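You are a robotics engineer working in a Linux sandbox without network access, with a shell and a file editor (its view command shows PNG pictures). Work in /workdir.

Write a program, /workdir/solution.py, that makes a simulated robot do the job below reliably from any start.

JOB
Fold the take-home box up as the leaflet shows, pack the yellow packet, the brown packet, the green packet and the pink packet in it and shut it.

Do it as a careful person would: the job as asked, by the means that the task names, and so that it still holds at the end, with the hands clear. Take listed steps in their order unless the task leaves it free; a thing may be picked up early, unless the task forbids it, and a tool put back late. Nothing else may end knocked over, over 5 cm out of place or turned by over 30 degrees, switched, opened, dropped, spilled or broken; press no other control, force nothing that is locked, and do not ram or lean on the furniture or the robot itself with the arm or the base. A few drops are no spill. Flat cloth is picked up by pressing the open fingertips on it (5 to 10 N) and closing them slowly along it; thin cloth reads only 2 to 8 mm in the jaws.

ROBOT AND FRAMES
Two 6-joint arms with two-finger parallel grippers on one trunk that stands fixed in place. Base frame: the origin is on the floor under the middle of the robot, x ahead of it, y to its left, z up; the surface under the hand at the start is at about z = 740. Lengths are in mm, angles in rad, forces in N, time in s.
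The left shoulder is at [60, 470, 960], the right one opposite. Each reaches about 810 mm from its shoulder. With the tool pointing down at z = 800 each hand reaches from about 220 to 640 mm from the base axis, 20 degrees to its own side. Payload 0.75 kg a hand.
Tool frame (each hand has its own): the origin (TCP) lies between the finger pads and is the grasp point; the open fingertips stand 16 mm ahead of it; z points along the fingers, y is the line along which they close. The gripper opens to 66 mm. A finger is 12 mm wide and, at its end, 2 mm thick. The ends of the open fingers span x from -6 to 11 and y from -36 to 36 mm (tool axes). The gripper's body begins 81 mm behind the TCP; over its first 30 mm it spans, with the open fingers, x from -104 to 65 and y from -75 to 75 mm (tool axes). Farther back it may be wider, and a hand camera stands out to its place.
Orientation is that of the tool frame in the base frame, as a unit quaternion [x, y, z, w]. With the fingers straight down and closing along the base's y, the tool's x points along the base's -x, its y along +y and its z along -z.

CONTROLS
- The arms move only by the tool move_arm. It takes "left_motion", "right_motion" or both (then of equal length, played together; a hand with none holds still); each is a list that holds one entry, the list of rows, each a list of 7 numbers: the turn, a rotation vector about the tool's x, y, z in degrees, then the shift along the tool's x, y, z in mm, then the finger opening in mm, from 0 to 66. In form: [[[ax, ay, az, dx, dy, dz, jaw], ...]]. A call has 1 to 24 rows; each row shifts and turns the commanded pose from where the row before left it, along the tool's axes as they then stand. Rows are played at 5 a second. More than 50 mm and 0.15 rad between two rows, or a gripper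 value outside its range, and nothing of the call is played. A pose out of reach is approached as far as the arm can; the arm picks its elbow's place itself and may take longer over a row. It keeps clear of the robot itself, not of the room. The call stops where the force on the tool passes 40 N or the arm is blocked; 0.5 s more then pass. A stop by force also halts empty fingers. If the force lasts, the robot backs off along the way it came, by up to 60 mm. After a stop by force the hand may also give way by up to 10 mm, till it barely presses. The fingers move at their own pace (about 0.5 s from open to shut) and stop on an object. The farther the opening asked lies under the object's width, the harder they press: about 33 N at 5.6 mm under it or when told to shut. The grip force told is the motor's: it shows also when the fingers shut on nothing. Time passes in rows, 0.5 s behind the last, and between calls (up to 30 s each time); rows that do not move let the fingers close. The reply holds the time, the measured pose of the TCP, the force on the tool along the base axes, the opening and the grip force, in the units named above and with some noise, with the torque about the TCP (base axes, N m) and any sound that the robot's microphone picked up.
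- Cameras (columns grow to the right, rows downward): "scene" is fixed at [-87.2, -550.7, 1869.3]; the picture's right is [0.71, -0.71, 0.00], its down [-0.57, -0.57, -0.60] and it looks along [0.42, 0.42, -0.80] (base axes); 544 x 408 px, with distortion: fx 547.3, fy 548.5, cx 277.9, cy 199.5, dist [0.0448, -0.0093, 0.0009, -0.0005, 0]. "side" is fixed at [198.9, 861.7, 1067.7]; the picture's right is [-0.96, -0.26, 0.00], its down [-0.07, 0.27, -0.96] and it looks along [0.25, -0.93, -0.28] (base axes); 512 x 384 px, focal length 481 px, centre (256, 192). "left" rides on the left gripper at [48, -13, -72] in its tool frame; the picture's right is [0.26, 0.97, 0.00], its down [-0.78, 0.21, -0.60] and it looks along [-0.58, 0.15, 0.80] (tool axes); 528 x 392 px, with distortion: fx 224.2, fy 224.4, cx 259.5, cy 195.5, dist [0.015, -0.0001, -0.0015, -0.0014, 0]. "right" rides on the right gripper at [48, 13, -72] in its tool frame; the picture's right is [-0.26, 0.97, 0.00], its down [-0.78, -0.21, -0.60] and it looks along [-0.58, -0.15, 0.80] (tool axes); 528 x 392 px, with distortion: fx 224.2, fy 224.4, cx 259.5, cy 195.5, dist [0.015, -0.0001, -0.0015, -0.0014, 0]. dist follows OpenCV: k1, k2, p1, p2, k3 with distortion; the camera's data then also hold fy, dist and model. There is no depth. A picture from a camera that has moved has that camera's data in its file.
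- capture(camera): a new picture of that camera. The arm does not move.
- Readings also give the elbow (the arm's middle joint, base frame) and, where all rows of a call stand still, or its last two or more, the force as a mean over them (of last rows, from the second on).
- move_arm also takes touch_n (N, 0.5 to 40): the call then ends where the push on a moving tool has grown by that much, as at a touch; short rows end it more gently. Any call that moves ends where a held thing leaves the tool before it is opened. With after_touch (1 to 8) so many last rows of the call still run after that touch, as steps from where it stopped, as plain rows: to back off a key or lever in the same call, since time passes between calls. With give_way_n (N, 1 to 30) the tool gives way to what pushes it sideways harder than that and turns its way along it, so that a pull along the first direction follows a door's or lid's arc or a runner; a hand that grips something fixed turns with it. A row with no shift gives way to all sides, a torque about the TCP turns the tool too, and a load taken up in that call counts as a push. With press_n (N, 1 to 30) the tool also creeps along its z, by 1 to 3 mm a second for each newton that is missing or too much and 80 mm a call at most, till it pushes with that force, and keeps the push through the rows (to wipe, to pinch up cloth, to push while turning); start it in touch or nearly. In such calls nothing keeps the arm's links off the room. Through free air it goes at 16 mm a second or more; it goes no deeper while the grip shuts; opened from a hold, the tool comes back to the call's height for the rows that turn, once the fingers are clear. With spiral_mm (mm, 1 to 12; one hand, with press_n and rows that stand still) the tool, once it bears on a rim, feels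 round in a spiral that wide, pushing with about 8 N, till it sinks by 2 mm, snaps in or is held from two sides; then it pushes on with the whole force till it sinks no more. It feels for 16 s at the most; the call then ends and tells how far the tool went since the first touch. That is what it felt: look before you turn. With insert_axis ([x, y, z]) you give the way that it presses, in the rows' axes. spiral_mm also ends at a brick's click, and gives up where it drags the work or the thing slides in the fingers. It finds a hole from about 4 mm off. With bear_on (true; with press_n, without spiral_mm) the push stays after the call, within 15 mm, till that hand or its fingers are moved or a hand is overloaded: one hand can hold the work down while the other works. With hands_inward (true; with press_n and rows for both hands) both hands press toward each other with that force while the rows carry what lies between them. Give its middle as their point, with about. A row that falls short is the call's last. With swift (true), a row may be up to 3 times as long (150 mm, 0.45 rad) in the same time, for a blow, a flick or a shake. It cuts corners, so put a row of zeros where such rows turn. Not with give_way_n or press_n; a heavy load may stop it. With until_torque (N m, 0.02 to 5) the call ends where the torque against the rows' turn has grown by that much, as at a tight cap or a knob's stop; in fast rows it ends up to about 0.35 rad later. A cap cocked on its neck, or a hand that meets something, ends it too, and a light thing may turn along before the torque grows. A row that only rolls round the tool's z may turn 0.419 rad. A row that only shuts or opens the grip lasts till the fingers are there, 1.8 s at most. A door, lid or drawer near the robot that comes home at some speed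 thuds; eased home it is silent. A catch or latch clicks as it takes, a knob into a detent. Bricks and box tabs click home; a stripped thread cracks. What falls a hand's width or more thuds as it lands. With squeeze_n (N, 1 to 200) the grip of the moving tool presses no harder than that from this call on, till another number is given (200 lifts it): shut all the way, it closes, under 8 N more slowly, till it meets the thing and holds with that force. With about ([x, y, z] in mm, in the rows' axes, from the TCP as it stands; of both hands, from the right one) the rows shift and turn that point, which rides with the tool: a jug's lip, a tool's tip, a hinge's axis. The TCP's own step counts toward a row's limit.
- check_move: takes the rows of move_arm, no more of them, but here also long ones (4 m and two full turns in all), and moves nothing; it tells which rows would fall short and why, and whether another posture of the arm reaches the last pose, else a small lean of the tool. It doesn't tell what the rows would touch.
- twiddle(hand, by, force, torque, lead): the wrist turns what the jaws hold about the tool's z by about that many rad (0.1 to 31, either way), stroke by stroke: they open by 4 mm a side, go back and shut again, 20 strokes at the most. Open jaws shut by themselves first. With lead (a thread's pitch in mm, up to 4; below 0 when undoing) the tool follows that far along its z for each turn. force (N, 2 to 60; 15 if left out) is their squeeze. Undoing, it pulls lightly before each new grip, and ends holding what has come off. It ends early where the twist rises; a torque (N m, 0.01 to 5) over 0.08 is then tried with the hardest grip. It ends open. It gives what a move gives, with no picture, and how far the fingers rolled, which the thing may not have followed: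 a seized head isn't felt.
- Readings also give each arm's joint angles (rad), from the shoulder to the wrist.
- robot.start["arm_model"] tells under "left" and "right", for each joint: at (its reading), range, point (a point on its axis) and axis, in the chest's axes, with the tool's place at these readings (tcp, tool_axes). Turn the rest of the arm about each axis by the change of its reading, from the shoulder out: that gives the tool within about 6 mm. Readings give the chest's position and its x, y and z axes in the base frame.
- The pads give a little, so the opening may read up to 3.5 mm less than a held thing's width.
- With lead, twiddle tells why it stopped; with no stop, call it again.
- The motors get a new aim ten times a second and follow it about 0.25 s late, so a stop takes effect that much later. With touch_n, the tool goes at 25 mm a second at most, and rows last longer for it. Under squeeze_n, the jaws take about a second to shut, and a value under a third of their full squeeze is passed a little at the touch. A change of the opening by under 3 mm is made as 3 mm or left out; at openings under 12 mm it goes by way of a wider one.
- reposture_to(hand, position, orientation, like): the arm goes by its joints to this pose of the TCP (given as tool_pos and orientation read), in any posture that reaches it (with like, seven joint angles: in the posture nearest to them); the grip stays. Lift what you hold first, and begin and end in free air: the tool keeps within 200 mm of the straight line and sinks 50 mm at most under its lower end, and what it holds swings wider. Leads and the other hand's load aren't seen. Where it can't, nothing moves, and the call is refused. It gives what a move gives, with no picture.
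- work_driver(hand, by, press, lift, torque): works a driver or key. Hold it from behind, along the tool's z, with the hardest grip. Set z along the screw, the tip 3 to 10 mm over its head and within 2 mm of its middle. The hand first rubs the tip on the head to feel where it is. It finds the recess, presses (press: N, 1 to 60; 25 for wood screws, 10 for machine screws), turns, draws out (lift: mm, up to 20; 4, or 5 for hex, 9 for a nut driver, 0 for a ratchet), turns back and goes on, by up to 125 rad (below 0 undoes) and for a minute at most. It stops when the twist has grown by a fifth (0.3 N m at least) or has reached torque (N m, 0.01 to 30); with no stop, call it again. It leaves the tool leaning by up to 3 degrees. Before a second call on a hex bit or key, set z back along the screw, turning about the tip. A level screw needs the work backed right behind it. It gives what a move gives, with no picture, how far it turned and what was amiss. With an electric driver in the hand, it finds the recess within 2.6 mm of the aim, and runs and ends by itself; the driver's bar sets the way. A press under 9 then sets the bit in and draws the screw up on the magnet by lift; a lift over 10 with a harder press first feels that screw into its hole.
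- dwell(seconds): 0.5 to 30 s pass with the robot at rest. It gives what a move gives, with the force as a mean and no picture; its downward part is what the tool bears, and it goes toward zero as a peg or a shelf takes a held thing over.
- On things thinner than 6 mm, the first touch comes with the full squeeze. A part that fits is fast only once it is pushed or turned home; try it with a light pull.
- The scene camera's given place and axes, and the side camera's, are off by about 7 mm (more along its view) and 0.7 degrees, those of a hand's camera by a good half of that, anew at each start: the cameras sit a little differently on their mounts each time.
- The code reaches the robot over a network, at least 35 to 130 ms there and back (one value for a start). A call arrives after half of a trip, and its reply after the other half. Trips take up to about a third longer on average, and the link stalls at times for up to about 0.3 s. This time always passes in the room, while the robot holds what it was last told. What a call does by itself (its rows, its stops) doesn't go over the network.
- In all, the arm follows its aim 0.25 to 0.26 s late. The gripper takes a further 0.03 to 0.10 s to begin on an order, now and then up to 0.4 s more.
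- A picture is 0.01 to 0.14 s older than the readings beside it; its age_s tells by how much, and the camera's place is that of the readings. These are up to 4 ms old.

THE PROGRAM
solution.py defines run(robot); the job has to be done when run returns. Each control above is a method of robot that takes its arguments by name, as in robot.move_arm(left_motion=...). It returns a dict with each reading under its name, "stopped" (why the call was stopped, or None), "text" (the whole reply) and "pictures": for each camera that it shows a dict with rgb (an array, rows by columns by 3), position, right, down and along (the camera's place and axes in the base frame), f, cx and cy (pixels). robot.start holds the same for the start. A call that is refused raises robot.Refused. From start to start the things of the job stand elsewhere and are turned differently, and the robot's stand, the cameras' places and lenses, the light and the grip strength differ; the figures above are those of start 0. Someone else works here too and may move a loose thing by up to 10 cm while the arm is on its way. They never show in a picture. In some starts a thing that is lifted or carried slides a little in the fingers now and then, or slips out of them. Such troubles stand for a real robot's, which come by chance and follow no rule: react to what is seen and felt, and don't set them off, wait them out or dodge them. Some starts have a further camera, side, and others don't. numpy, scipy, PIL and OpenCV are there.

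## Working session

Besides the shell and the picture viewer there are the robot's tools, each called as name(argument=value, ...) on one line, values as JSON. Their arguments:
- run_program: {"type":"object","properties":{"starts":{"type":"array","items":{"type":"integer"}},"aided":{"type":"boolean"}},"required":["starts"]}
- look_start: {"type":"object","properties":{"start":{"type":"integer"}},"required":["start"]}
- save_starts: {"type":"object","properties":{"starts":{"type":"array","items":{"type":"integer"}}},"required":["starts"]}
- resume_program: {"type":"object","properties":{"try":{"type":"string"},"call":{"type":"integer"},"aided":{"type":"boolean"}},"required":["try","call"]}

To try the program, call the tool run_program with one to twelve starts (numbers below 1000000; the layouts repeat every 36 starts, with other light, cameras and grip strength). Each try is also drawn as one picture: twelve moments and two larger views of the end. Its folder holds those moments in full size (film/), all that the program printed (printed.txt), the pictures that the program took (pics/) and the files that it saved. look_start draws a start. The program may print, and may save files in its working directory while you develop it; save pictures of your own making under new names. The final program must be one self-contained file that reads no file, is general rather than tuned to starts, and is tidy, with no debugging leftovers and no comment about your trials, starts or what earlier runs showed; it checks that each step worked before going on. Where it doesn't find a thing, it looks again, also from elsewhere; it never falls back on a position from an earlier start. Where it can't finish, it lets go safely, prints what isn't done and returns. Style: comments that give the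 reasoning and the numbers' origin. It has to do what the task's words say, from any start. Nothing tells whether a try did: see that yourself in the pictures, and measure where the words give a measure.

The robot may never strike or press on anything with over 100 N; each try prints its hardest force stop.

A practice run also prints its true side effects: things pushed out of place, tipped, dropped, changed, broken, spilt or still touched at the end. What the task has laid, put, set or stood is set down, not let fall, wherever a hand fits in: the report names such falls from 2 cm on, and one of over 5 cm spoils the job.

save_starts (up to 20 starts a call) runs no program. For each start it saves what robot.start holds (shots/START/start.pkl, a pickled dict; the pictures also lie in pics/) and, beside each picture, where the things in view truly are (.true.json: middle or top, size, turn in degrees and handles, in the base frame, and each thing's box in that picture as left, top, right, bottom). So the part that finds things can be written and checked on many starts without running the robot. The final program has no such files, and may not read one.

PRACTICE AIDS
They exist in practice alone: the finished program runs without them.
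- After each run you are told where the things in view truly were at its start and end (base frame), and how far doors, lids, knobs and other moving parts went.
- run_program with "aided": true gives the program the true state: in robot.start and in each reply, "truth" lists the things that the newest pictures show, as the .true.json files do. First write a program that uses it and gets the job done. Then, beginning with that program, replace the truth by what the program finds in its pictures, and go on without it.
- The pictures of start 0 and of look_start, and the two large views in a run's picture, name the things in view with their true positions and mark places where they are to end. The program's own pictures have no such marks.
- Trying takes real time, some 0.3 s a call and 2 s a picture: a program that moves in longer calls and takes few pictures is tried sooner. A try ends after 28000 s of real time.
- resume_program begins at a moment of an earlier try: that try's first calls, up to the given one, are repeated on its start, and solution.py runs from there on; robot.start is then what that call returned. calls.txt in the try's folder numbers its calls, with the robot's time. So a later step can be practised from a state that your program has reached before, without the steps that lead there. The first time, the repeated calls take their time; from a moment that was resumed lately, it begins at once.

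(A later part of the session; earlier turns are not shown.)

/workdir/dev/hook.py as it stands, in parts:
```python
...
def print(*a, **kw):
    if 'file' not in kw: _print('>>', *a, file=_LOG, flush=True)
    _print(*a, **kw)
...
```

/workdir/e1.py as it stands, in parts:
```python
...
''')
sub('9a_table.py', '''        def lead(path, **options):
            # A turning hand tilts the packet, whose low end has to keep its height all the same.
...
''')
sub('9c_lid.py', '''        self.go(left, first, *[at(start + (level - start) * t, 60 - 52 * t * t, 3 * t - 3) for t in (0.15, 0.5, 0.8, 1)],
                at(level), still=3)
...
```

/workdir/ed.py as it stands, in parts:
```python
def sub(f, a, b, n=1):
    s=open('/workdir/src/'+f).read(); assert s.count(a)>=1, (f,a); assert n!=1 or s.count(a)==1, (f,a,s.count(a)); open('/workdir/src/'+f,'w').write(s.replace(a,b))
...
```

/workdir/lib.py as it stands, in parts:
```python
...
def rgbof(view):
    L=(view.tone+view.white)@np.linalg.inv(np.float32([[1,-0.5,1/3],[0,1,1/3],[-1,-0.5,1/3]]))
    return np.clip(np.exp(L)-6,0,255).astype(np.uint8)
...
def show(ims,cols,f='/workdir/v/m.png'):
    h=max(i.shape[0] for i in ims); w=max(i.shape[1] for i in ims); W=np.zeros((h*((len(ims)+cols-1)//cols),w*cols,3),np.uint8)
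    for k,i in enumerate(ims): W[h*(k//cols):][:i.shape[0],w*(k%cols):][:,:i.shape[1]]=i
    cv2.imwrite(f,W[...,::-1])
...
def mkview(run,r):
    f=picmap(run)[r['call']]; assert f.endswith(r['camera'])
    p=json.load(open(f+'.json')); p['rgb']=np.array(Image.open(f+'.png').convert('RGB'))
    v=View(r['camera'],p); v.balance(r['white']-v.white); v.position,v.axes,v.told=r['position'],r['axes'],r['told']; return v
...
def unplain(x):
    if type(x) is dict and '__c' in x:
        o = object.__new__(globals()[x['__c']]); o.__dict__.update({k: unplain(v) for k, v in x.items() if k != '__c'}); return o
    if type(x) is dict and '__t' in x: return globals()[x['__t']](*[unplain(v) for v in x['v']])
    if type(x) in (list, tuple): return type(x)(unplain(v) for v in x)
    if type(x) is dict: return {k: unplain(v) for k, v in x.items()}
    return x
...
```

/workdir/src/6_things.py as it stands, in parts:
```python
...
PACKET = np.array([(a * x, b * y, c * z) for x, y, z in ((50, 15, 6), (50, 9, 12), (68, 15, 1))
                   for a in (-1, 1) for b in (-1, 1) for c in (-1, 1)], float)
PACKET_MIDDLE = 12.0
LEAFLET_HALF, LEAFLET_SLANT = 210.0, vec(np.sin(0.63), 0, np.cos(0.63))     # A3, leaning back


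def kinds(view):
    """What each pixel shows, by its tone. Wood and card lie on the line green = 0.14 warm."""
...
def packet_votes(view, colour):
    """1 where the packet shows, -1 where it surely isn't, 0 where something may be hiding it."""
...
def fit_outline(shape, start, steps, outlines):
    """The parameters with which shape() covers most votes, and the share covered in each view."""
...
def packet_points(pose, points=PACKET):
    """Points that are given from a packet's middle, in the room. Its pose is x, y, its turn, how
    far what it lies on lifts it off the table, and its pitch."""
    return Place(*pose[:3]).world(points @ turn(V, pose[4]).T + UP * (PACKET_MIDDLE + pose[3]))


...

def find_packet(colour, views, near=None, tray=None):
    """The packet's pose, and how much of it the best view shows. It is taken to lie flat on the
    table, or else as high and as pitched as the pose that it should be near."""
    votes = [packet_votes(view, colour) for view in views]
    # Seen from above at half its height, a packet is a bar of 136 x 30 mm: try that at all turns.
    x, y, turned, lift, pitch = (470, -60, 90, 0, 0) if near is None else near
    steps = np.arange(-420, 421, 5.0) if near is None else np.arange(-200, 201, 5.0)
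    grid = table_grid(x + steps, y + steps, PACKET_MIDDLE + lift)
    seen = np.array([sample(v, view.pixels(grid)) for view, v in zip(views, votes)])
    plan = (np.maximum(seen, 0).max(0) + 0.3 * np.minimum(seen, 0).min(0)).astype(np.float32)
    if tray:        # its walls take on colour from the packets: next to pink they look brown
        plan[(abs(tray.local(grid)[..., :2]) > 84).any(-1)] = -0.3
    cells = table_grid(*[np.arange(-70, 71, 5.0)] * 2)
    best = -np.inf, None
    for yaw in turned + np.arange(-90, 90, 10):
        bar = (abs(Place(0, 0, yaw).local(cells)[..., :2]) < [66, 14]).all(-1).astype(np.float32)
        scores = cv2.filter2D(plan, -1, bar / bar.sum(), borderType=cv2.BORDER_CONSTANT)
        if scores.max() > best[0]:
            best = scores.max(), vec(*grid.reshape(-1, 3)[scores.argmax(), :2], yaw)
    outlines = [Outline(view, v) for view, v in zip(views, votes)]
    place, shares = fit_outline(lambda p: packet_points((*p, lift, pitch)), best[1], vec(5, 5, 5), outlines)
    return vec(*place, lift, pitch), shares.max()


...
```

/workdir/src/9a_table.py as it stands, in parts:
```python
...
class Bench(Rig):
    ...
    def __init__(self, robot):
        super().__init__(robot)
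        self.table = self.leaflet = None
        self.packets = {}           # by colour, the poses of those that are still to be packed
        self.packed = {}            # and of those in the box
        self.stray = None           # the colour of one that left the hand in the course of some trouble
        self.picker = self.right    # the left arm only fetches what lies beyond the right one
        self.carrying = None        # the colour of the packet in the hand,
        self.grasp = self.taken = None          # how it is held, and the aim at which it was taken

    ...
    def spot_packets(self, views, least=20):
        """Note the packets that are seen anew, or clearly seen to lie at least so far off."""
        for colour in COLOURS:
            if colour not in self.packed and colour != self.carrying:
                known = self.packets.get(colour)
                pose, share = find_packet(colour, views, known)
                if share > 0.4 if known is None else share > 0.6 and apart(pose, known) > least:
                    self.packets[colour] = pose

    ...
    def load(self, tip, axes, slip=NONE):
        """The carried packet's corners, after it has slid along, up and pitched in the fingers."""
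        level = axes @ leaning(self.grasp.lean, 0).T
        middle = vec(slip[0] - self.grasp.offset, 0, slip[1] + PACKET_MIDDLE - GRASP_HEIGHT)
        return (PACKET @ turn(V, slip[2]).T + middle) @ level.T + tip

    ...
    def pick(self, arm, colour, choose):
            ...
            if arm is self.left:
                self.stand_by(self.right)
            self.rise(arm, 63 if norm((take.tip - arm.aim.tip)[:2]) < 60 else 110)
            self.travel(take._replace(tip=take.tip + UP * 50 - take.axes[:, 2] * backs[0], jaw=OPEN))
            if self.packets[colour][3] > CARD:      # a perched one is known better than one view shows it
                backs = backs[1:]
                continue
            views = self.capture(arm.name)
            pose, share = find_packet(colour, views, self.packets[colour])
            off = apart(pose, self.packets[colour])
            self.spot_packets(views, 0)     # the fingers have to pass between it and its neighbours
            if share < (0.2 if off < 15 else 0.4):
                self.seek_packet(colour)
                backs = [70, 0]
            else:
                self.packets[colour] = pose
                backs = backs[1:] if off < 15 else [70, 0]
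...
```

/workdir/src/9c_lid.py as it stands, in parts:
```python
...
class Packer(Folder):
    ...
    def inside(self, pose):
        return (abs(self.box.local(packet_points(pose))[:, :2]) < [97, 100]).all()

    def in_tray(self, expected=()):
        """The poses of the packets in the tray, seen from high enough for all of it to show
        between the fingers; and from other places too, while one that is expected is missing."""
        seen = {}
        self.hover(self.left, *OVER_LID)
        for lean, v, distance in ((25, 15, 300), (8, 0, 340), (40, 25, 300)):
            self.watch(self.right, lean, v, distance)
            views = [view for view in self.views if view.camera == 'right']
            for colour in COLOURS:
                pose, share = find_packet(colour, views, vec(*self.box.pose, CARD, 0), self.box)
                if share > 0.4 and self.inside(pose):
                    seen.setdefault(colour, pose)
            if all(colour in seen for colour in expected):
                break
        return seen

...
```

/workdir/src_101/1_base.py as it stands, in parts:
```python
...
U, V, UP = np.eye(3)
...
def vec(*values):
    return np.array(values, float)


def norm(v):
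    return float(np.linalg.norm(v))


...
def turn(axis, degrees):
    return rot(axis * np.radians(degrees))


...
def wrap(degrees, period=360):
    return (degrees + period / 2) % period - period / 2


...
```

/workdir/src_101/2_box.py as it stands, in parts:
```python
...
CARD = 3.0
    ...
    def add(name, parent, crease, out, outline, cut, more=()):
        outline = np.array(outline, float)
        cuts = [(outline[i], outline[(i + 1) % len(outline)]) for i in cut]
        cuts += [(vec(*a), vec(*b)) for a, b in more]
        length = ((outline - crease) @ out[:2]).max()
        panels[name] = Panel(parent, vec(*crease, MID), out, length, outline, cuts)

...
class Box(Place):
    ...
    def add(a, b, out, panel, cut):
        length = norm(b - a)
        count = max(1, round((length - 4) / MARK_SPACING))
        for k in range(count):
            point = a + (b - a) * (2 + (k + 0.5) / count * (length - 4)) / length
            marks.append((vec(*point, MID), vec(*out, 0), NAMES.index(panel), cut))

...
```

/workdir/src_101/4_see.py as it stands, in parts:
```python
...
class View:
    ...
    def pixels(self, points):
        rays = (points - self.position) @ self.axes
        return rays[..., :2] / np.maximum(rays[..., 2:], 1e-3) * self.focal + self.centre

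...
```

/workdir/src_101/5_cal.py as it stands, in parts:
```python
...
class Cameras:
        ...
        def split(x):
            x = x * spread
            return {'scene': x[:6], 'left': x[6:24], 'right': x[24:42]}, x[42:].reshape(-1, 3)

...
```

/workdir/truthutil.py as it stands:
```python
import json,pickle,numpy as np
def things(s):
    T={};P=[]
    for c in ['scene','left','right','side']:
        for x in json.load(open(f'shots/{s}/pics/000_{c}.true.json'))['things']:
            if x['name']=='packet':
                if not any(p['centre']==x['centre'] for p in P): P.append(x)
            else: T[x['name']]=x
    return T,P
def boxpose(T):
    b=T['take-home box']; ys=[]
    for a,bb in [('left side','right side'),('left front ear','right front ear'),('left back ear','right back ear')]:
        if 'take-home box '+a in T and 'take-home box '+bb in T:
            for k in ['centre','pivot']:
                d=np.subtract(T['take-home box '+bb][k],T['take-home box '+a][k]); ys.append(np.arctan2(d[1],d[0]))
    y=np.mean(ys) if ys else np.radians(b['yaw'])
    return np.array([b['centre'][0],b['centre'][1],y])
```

```bash
cd /workdir; python3 lg.py 106_start177 538 640 | grep -v "PACKET.*\(brown\|green\|pink\)" | uniq | cut -c1-150
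```

```text
STEP call 538 t989 pack the yellow packet 
539 t996 shift:2128 R[2 -83 72]d[2 0 2]F[-1 0 1]w31 T[379 -85 0] ns=90 nfe=90 nbe=86 fs=90 ffe=90 fbe=86 fw=89 wt=87 iw=92 fl=54 
540 t997 shift:2129 R[2 -80 33]d[2 3 3]F[1 0 2]w31  bw=40 
541 t998 shift:2130 R[2 -81 33]d[2 2 3]F[-1 0 7]w9 T[379 -83 -0]  
542 t1000 shift:2133 R[2 -83 32]d[2 0 2]F[-2 -5 4]w9 T[380 -60 -1]  
543 t1001 shift:2134 R[0 -82 31]d[0 1 1]F[-2 -2 2]w26   
544 t1002 hover:1458 R[0 -82 75]d[0 1 0]F[0 0 -2]w26   
545 t1006 hover:1460 R[0 -73 134]d[0 1 0]F[5 4 -2]w66   
  LOOK 548 q=0.65 [383.9 -54.2 0.0] err[3.9 5.8 0.7] ns=90 nfe=90 nbe=86 fs=90 ffe=90 fbe=86 fw=90 wt=84 iw=95 bw=41? l=4? nwg=92? fwg=91? fl=54
  PACKET 548 yellow [349 -185 7 0 0] 0.82 err[4 7 2] z15 tilt98
STEP call 548 t1006 look into the tray 
549 t1009 hover:1460    
550 t1011 hover:1460 R[1 -38 196]d[1 -1 -1]F[-4 -3 0]w66  l=6 nwg=92 
  LOOK 553 q=0.65 [384.4 -53.1 -0.0] err[4.4 6.9 0.6] 
  PACKET 553 yellow [351 -185 7 0 0] 0.83 err[6 7 2] z15 tilt98
  PACKET 553 yellow [152 -238 -71 3 0] -0.01 err[-193 -46 -76] z15 tilt98
STEP call 553 t1011 pack the yellow packet 
554 t1018 travel:1569 R[-25 -95 154]d[15 37 26]F[3 5 -1]w66   
555 t1022 travel:1569 R[-41 -130 128]d[-1 1 0]F[2 2 0]w66   
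  PACKET 556 yellow [347 -184 6 0 0] 0.43 err[2 8 1] z15 tilt98
557 t1024 travel:1569 R[-39 -130 59]d[-1 1 0]F[0 1 2]w66   
  PACKET 558 yellow [358 -185 6 0 0] 0.48 err[13 7 1] z15 tilt98
559 t1026 travel:1569 R[-28 -131 39]d[-2 1 0]F[-2 -3 1]w41   
560 t1028 pick:1638 R[-28 -132 9]d[-1 0 0]F[0 0 2]w41   
561 t1031 pick:1640 R[-28 -133 7]d[-1 -1 -2]F[0 0 4]w24   
562 t1032 bring:1648 R[-27 -131 74]d[-1 1 0]F[0 0 -2]w24   P[12 4 8]/94/-2
563 t1038 travel:1569 R[23 -49 87]d[-34 -54 13]F[-4 -4 0]w24   P[-2 -7 8]/98/-3
564 t1042 travel:1569 R[56 6 74]d[-1 1 0]F[-1 -2 1]w24   P[14 -4 6]/93/-1
  LOOK 567 q=0.62 [384.2 -53.2 -0.1] err[4.2 6.8 0.6] 
569 t1044 set_down:1661 R[57 5 43]d[0 0 0]F[1 1 0]w24   P[15 -4 7]/93/-2
570 t1046 set_down:1662 R[57 5 13]d[0 0 0]F[1 0 2]w24   P[14 -4 7]/93/-2
  SLIP 570 Grasp(lean=10, skew=0, tilt=0, offset=0, opening=41)
571 t1048 let_go:1677 R[56 5 12]d[-1 0 -1]F[-1 0 2]w31   P[14 -4 6]/98/-1
572 t1049 let_go:1679 R[59 4 80]d[2 -1 0]F[-1 0 -2]w31 T[381 -61 -0]  
STEP call 572 t1049 look into the tray 
573 t1051 hover:1460 R[1 -38 197]d[1 -1 0]F[5 3 0]w65  bw=38 
  LOOK 576 q=0.65 [385.6 -53.7 0.3] err[4.6 7.3 0.6] 
  PACKET 576 yellow [446 -60 -88 0 0] 0.51 err[9 3 3] z18 tilt98
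  PACKET 576 yellow [446 -63 -81 3 0] 0.06 err[9 0 10] z18 tilt98
577 t1055 hover:1460   fwg=90 
  LOOK 580 q=0.66 [385.7 -53.0 0.3] err[4.7 8.0 0.8] 
  PACKET 580 yellow [445 -62 -91 0 0] 0.47 err[8 1 0] z18 tilt98
  PACKET 580 yellow [440 -64 -88 3 0] 0.18 err[3 -1 3] z18 tilt98
581 t1059 hover:1460 R[-1 -76 179]d[-1 0 1]F[5 3 -1]w65   
  LOOK 584 q=0.65 [385.7 -53.4 0.3] err[4.7 7.6 0.6] 
  PACKET 584 yellow [445 -53 -90 0 0] 0.60 err[8 10 1] z18 tilt98
  PACKET 584 yellow [446 -58 -79 3 0] 0.10 err[9 5 12] z18 tilt98
STEP call 584 t1059 pack the yellow packet 
585 t1063 stand_by:1453    
586 t1067 travel:1569 R[40 -9 125]d[1 -2 -1]F[-3 -4 0]w65   
  PACKET 587 yellow [442 -63 -86 0 0] 0.33 err[5 -0 5] z18 tilt98
588 t1070 stand_by:1453  T[381 -61 -1]  
  PACKET 591 yellow [446 -43 87 0 0] 0.69 err[9 20 -2] z18 tilt98
592 t1075 travel:1569 R[44 0 128]d[1 1 2]F[-3 -5 -1]w65 T[381 -61 -0]  
  PACKET 593 yellow [443 -63 91 0 0] 0.43 err[6 -0 2] z18 tilt98
594 t1082 travel:1569    
595 t1083 travel:1569  T[381 -61 0]  
  PACKET 596 yellow [447 -49 90 0 0] 0.35 err[10 14 1] z18 tilt98
597 t1089 stand_by:1453  T[381 -61 -1]  
598 t1091 stand_by:1453    
  PACKET 601 yellow [446 -42 88 0 0] 0.66 err[9 21 -1] z18 tilt98
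602 t1096 travel:1569  T[381 -61 -0]  
  PACKET 603 yellow [441 -63 94 0 0] 0.40 err[4 -0 5] z18 tilt98
604 t1099 stand_by:1453  T[381 -61 -1]  
  PACKET 607 yellow [446 -42 87 0 0] 0.69 err[9 21 -2] z18 tilt98
608 t1104 travel:1569 R[45 0 125]d[2 0 -1]F[-3 -4 1]w65 T[381 -61 -0]  
  PACKET 609 yellow [444 -63 90 0 0] 0.48 err[7 0 1] z18 tilt98
610 t1107 travel:1569 R[41 -21 126]d[-1 1 1]F[5 4 -2]w65   
  PACKET 611 yellow [440 -63 92 0 0] 0.25 err[3 0 3] z18 tilt98
612 t1114 travel:1569 R[55 -10 64]d[0 0 5]F[-4 -6 1]w65   
613 t1115 travel:1569 R[57 -10 60]d[2 -1 1]F[-3 -5 1]w65   
  PACKET 614 yellow [446 -49 90 0 0] 0.60 err[9 14 1] z18 tilt98
>> Trouble when trying to pack the yellow packet: the yellow packet doesn't keep still
615 t1117 withdraw:2510    
616 t1118 withdraw:2510 R[53 -10 59]d[-1 0 0]F[5 5 -1]w65   
617 t1119 withdraw:2512 R[42 1 108]d[0 2 1]F[-1 0 -2]w65   
618 t1120 withdraw:2513    
619 t1126 stand_by:1453  T[381 -61 -1]  
620 t1128 stand_by:1453    
  LOOK 623 q=0.60 [385.6 -54.9 0.4] err[4.6 6.1 1.1] 
  PACKET 623 yellow [447 -41 87 0 0] 0.66 err[10 22 -2] z18 tilt98
STEP call 623 t1128 pack the yellow packet 
624 t1136 travel:1569 R[45 -7 127]d[1 0 1]F[-3 -5 0]w65 T[381 -61 -0]  
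  PACKET 625 yellow [442 -65 93 0 0] 0.31 err[5 -2 4] z18 tilt98
626 t1139 stand_by:1453  T[381 -61 -1]  
  PACKET 629 yellow [446 -42 87 0 0] 0.66 err[9 21 -2] z18 tilt98
630 t1144 travel:1569 R[46 1 128]d[3 0 3]F[-2 -5 1]w65 T[381 -61 -0]  
  PACKET 631 yellow [441 -63 94 0 0] 0.39 err[4 0 5] z18 tilt98
632 t1146 stand_by:1453  T[381 -61 -1]  
  PACKET 635 yellow [446 -42 87 0 0] 0.65 err[9 21 -2] z18 tilt98
636 t1152 travel:1569  T[381 -61 -0]  
  PACKET 637 yellow [444 -63 90 0 0] 0.50 err[7 0 1] z18 tilt98
638 t1155 travel:1569 R[40 -20 127]d[-1 1 1]F[3 4 -1]w65   
  PACKET 639 yellow [442 -63 94 0 0] 0.28 err[5 -0 5] z18 tilt98
640 t1162 travel:1569 R[56 -10 66]d[1 -1 7]F[-5 -5 0]w65   
```

```bash
cd /workdir && cat > t39.py <<'EOF'
from lib import *
run='106_start177'; ims=[]
for n in (576,584,614):
    d=pickle.load(open(f'/workdir/runs/{run}/pk_{n:03d}_yellow.pkl','rb'))
    for r in d['views']:
        v=mkview(run,r); im=rgbof(v); k=kinds(v); px=v.pixels(packet_points(d['got'][0])); c=px.mean(0).astype(int)
        vo=packet_votes(v,'yellow'); m=np.dstack([(vo+1)*127]*3).astype(np.uint8); m[k['brown']]=(150,60,0)
        cv2.polylines(m,[cv2.convexHull(np.int32(px))],True,(255,0,0))
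        x0,y0=np.clip(c-100,0,[328,192]); ims+=[cv2.resize(a[y0:y0+200,x0:x0+200],None,fx=1.5,fy=1.5) for a in (im,m)]
        mask=np.zeros(vo.shape,np.uint8); cv2.fillConvexPoly(mask,cv2.convexHull(np.int32(px)),1); T=v.tone[mask>0]
        print(n,np.percentile(T[:,0],[10,50,90]),np.percentile(0.14*T[:,0]-T[:,1],[10,50,90]),np.percentile(T[:,2],[10,50,90]))
show(ims,6)
EOF
python3 t39.py
```

```text
576 [-0.04  0.57  1.26] [-0.28 -0.14  0.  ] [-1.13 -0.32 -0.02]
584 [-0.05  0.53  1.26] [-0.28 -0.09  0.01] [-1.28 -0.45 -0.15]
614 [0.1  1.04 1.6 ] [-0.38 -0.19 -0.01] [-1.25 -0.68 -0.3 ]
```

View /workdir/v/m.png

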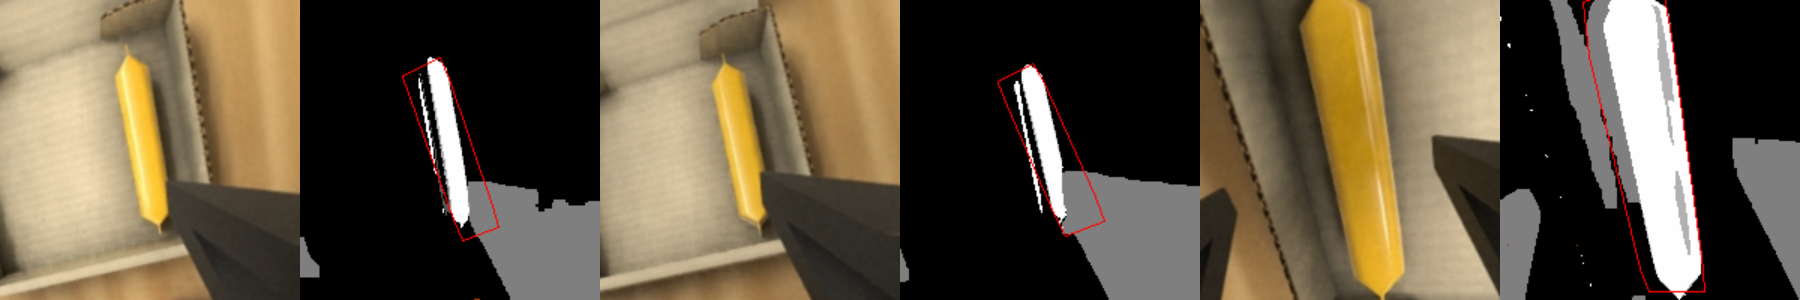

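```bash
cd /workdir && cat > e.py <<'EOF'
from ed import sub, between
f='6_things.py'
sub(f,'''PACKET_MIDDLE = 12.0
''','''PACKET_MIDDLE = 12.0
ROLLED_PACKET = PACKET @ turn(U, 90) + UP * 3       # lying on its side
''')
sub(f,'''def find_packet(colour, views, near=None, tray=None):
    """The packet's pose, and how much of it the best view shows. It is taken to lie flat on the
    table, or else as high and as pitched as the pose that it should be near."""''','''def find_packet(colour, views, near=None, tray=None, fallen=False):
    """The packet's pose, and how much of it the best view shows. It is taken to lie flat on the
    table, or else as high and as pitched as the pose that it should be near."""''')
sub(f,'''    place, shares = fit_outline(lambda p: packet_points((*p, lift, pitch)), best[1], vec(5, 5, 5), outlines)
''','''
    def fit(shape):
        return fit_outline(lambda p: packet_points((*p, lift, pitch), shape), best[1], vec(5, 5, 5), outlines)

    place, shares = fit(PACKET)
    # One that has fallen may lie on its side; but that slimmer shape fits a little better anyhow.
    if fallen and (rolled := fit(ROLLED_PACKET))[1].max() > shares.max() + 0.15:
        place, shares = rolled
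''')
f='9a_table.py'
sub(f,'''        self.stray = None           # the colour of one that left the hand in the course of some trouble
''','''        self.stray = None           # the colour of one that has just left the hand in some trouble
        self.fallen = set()         # and of all those that ever did
''')
sub(f,"find_packet(colour, views, known)","find_packet(colour, views, known, fallen=colour in self.fallen)")
sub(f,"find_packet(colour, views, self.packets[colour])","find_packet(colour, views, self.packets[colour], fallen=colour in self.fallen)")
sub(f,'''        self.stray = None
        self.packets[colour], share''','''        self.stray = None
        self.fallen.add(colour)
        self.packets[colour], share''')
f='9c_lid.py'
sub(f,"find_packet(colour, views, vec(*self.box.pose, CARD, 0), self.box)","find_packet(colour, views, vec(*self.box.pose, CARD, 0), self.box, colour in self.fallen)")
EOF
python3 e.py && python3 chk.py; cat > t40.py <<'EOF'
from lib import *
from multiprocessing import Pool
def one(f):
    run=f.split('/')[-2]; d=pickle.load(open(f,'rb')); colour=f[:-4].split('_')[-1]; t=d['truth']
    a=unplain(d['a']); V_=[mkview(run,r) for r in d['views']]
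    p,s=find_packet(colour,V_,*a,fallen=True); g,gs=d['got']
    e=lambda p:np.r_[p[:2]-t['centre'][:2],wrap(p[2]-t['yaw'],180)].round()
    return f"{run[9:]} {f.split('pk_')[1][:-4]} tray{len(a)-1} n{len(V_)} tilt{t['tilt']} {gs:.2f}{e(g)} -> {s:.2f}{e(p)}"
if __name__=='__main__':
    F=[]
    for f in sorted(glob.glob('/workdir/runs/10[456]_*/pk_*.pkl')):
        d=pickle.load(open(f,'rb')); t=d['truth']; n=int(f.split('pk_')[1][:3])
        if t and 70<t['tilt']<125 and norm(d['got'][0][:2]-t['centre'][:2])<25 and d['got'][1]<0.6 and not ('106' in f and n>625) and not ('7209' in f and n>580): F.append(f)
    print(len(F)); print('\n'.join(Pool(2).map(one,F[::max(1,len(F)//40)])))
EOF
time python3 t40.py
```

```text
BAD METHOD? 1610 self.fallen.add(colour)
unknown set()
unused {'run'}
unused attrs set()
unknown self. set()
lines 2568 longer than 120: 0
30
170 750_pink tray0 n3 tilt98 0.35[ 3. -9.  1.] -> 0.51[-0. -4.  0.]
172 713_green tray1 n1 tilt98 0.48[2. 1. 1.] -> 0.67[0. 3. 1.]
172 805_green tray1 n1 tilt98 0.54[-2.  1.  1.] -> 0.54[-2.  1.  1.]
178 579_brown tray0 n3 tilt98 0.55[-4. 13. -1.] -> 0.55[-4. 13. -1.]
178 590_brown tray0 n1 tilt98 0.47[-1. -7.  3.] -> 0.82[-3. -3.  0.]
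178 592_brown tray0 n1 tilt98 0.52[-3. -5.  2.] -> 0.82[-4. -1.  1.]
178 610_brown tray1 n1 tilt98 -0.10[-2. -1. -0.] -> 0.11[-5. -2.  0.]
178 614_brown tray1 n1 tilt98 0.22[-5. -8.  3.] -> 0.60[-6. -0. -0.]
178 618_brown tray1 n1 tilt98 -0.02[-5.  1.  4.] -> 0.21[-4. -2.  0.]
178 620_brown tray0 n1 tilt98 0.32[-3.  9.  0.] -> 0.51[-5.  2.  0.]
178 622_brown tray0 n1 tilt98 0.45[-3. -5.  1.] -> 0.63[-6. -0. -0.]
178 641_brown tray1 n1 tilt82 0.48[ 1. -1.  1.] -> 0.77[-2.  0.  1.]
178 721_brown tray1 n1 tilt82 0.54[-6. -1.  0.] -> 0.79[-3. -1. -0.]
178 799_brown tray1 n1 tilt82 0.56[-5. -0.  1.] -> 0.80[-3. -0.  1.]
7209 533_yellow tray0 n3 tilt120 0.53[-3. -4. -0.] -> 0.75[-4. -4.  1.]
7209 567_yellow tray0 n3 tilt82 0.31[ -1. -10.   1.] -> 0.49[-4. -5.  1.]
7209 576_yellow tray0 n1 tilt82 0.42[-3. -8.  0.] -> 0.65[-6. -6.  0.]
7209 578_yellow tray0 n1 tilt82 0.52[-3. -8.  0.] -> 0.52[-3. -8.  0.]
177 556_yellow tray0 n1 tilt98 0.43[2. 8. 1.] -> 0.76[5. 7. 1.]
177 558_yellow tray0 n1 tilt98 0.48[13.  7.  1.] -> 0.72[14.  7.  1.]
177 576_yellow tray1 n1 tilt98 0.06[ 9.  0. 10.] -> 0.24[5. 4. 4.]
177 580_yellow tray1 n1 tilt98 0.18[ 3. -1.  3.] -> 0.51[4. 3. 0.]
177 584_yellow tray1 n1 tilt98 0.10[ 9.  5. 12.] -> 0.10[ 9.  5. 12.]
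177 587_yellow tray0 n1 tilt98 0.33[ 5. -0.  5.] -> 0.63[4. 4. 1.]
177 593_yellow tray0 n1 tilt98 0.43[ 6. -0.  2.] -> 0.73[3. 6. 2.]
177 596_yellow tray0 n1 tilt98 0.35[10. 14.  1.] -> 0.61[ 6. 12.  0.]
177 603_yellow tray0 n1 tilt98 0.40[ 4. -0.  5.] -> 0.72[3. 5. 1.]
177 609_yellow tray0 n1 tilt98 0.48[7. 0. 1.] -> 0.75[4. 4. 2.]
177 611_yellow tray0 n1 tilt98 0.25[3. 0. 3.] -> 0.56[3. 5. 0.]
177 625_yellow tray0 n1 tilt98 0.31[ 5. -2.  4.] -> 0.62[3. 6. 1.]
real	0m4.069s
user	0m5.703s
sys	0m0.329s
```

```bash
cd /workdir && cat > e.py <<'EOF'
from ed import sub, between
f='9c_lid.py'
sub(f,'''                pose, share = find_packet(colour, views, vec(*self.box.pose, CARD, 0), self.box, colour in self.fallen)
                if share > 0.4 and self.inside(pose):
''','''                fallen = colour in self.fallen      # on its side it shows less, and with a gleam
                pose, share = find_packet(colour, views, vec(*self.box.pose, CARD, 0), self.box, fallen)
                if share > (0.2 if fallen and colour in expected else 0.4) and self.inside(pose):
''')
EOF
python3 e.py && python3 chk.py; sh b.sh "MAX=20,PRE='drop',DROPS=1,SEED=5,VS=(-140,-10)"
```

```text
BAD METHOD? 1610 self.fallen.add(colour)
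unknown set()
unused {'run'}
unused attrs set()
unknown self. set()
lines 2569 longer than 120: 0
built
```

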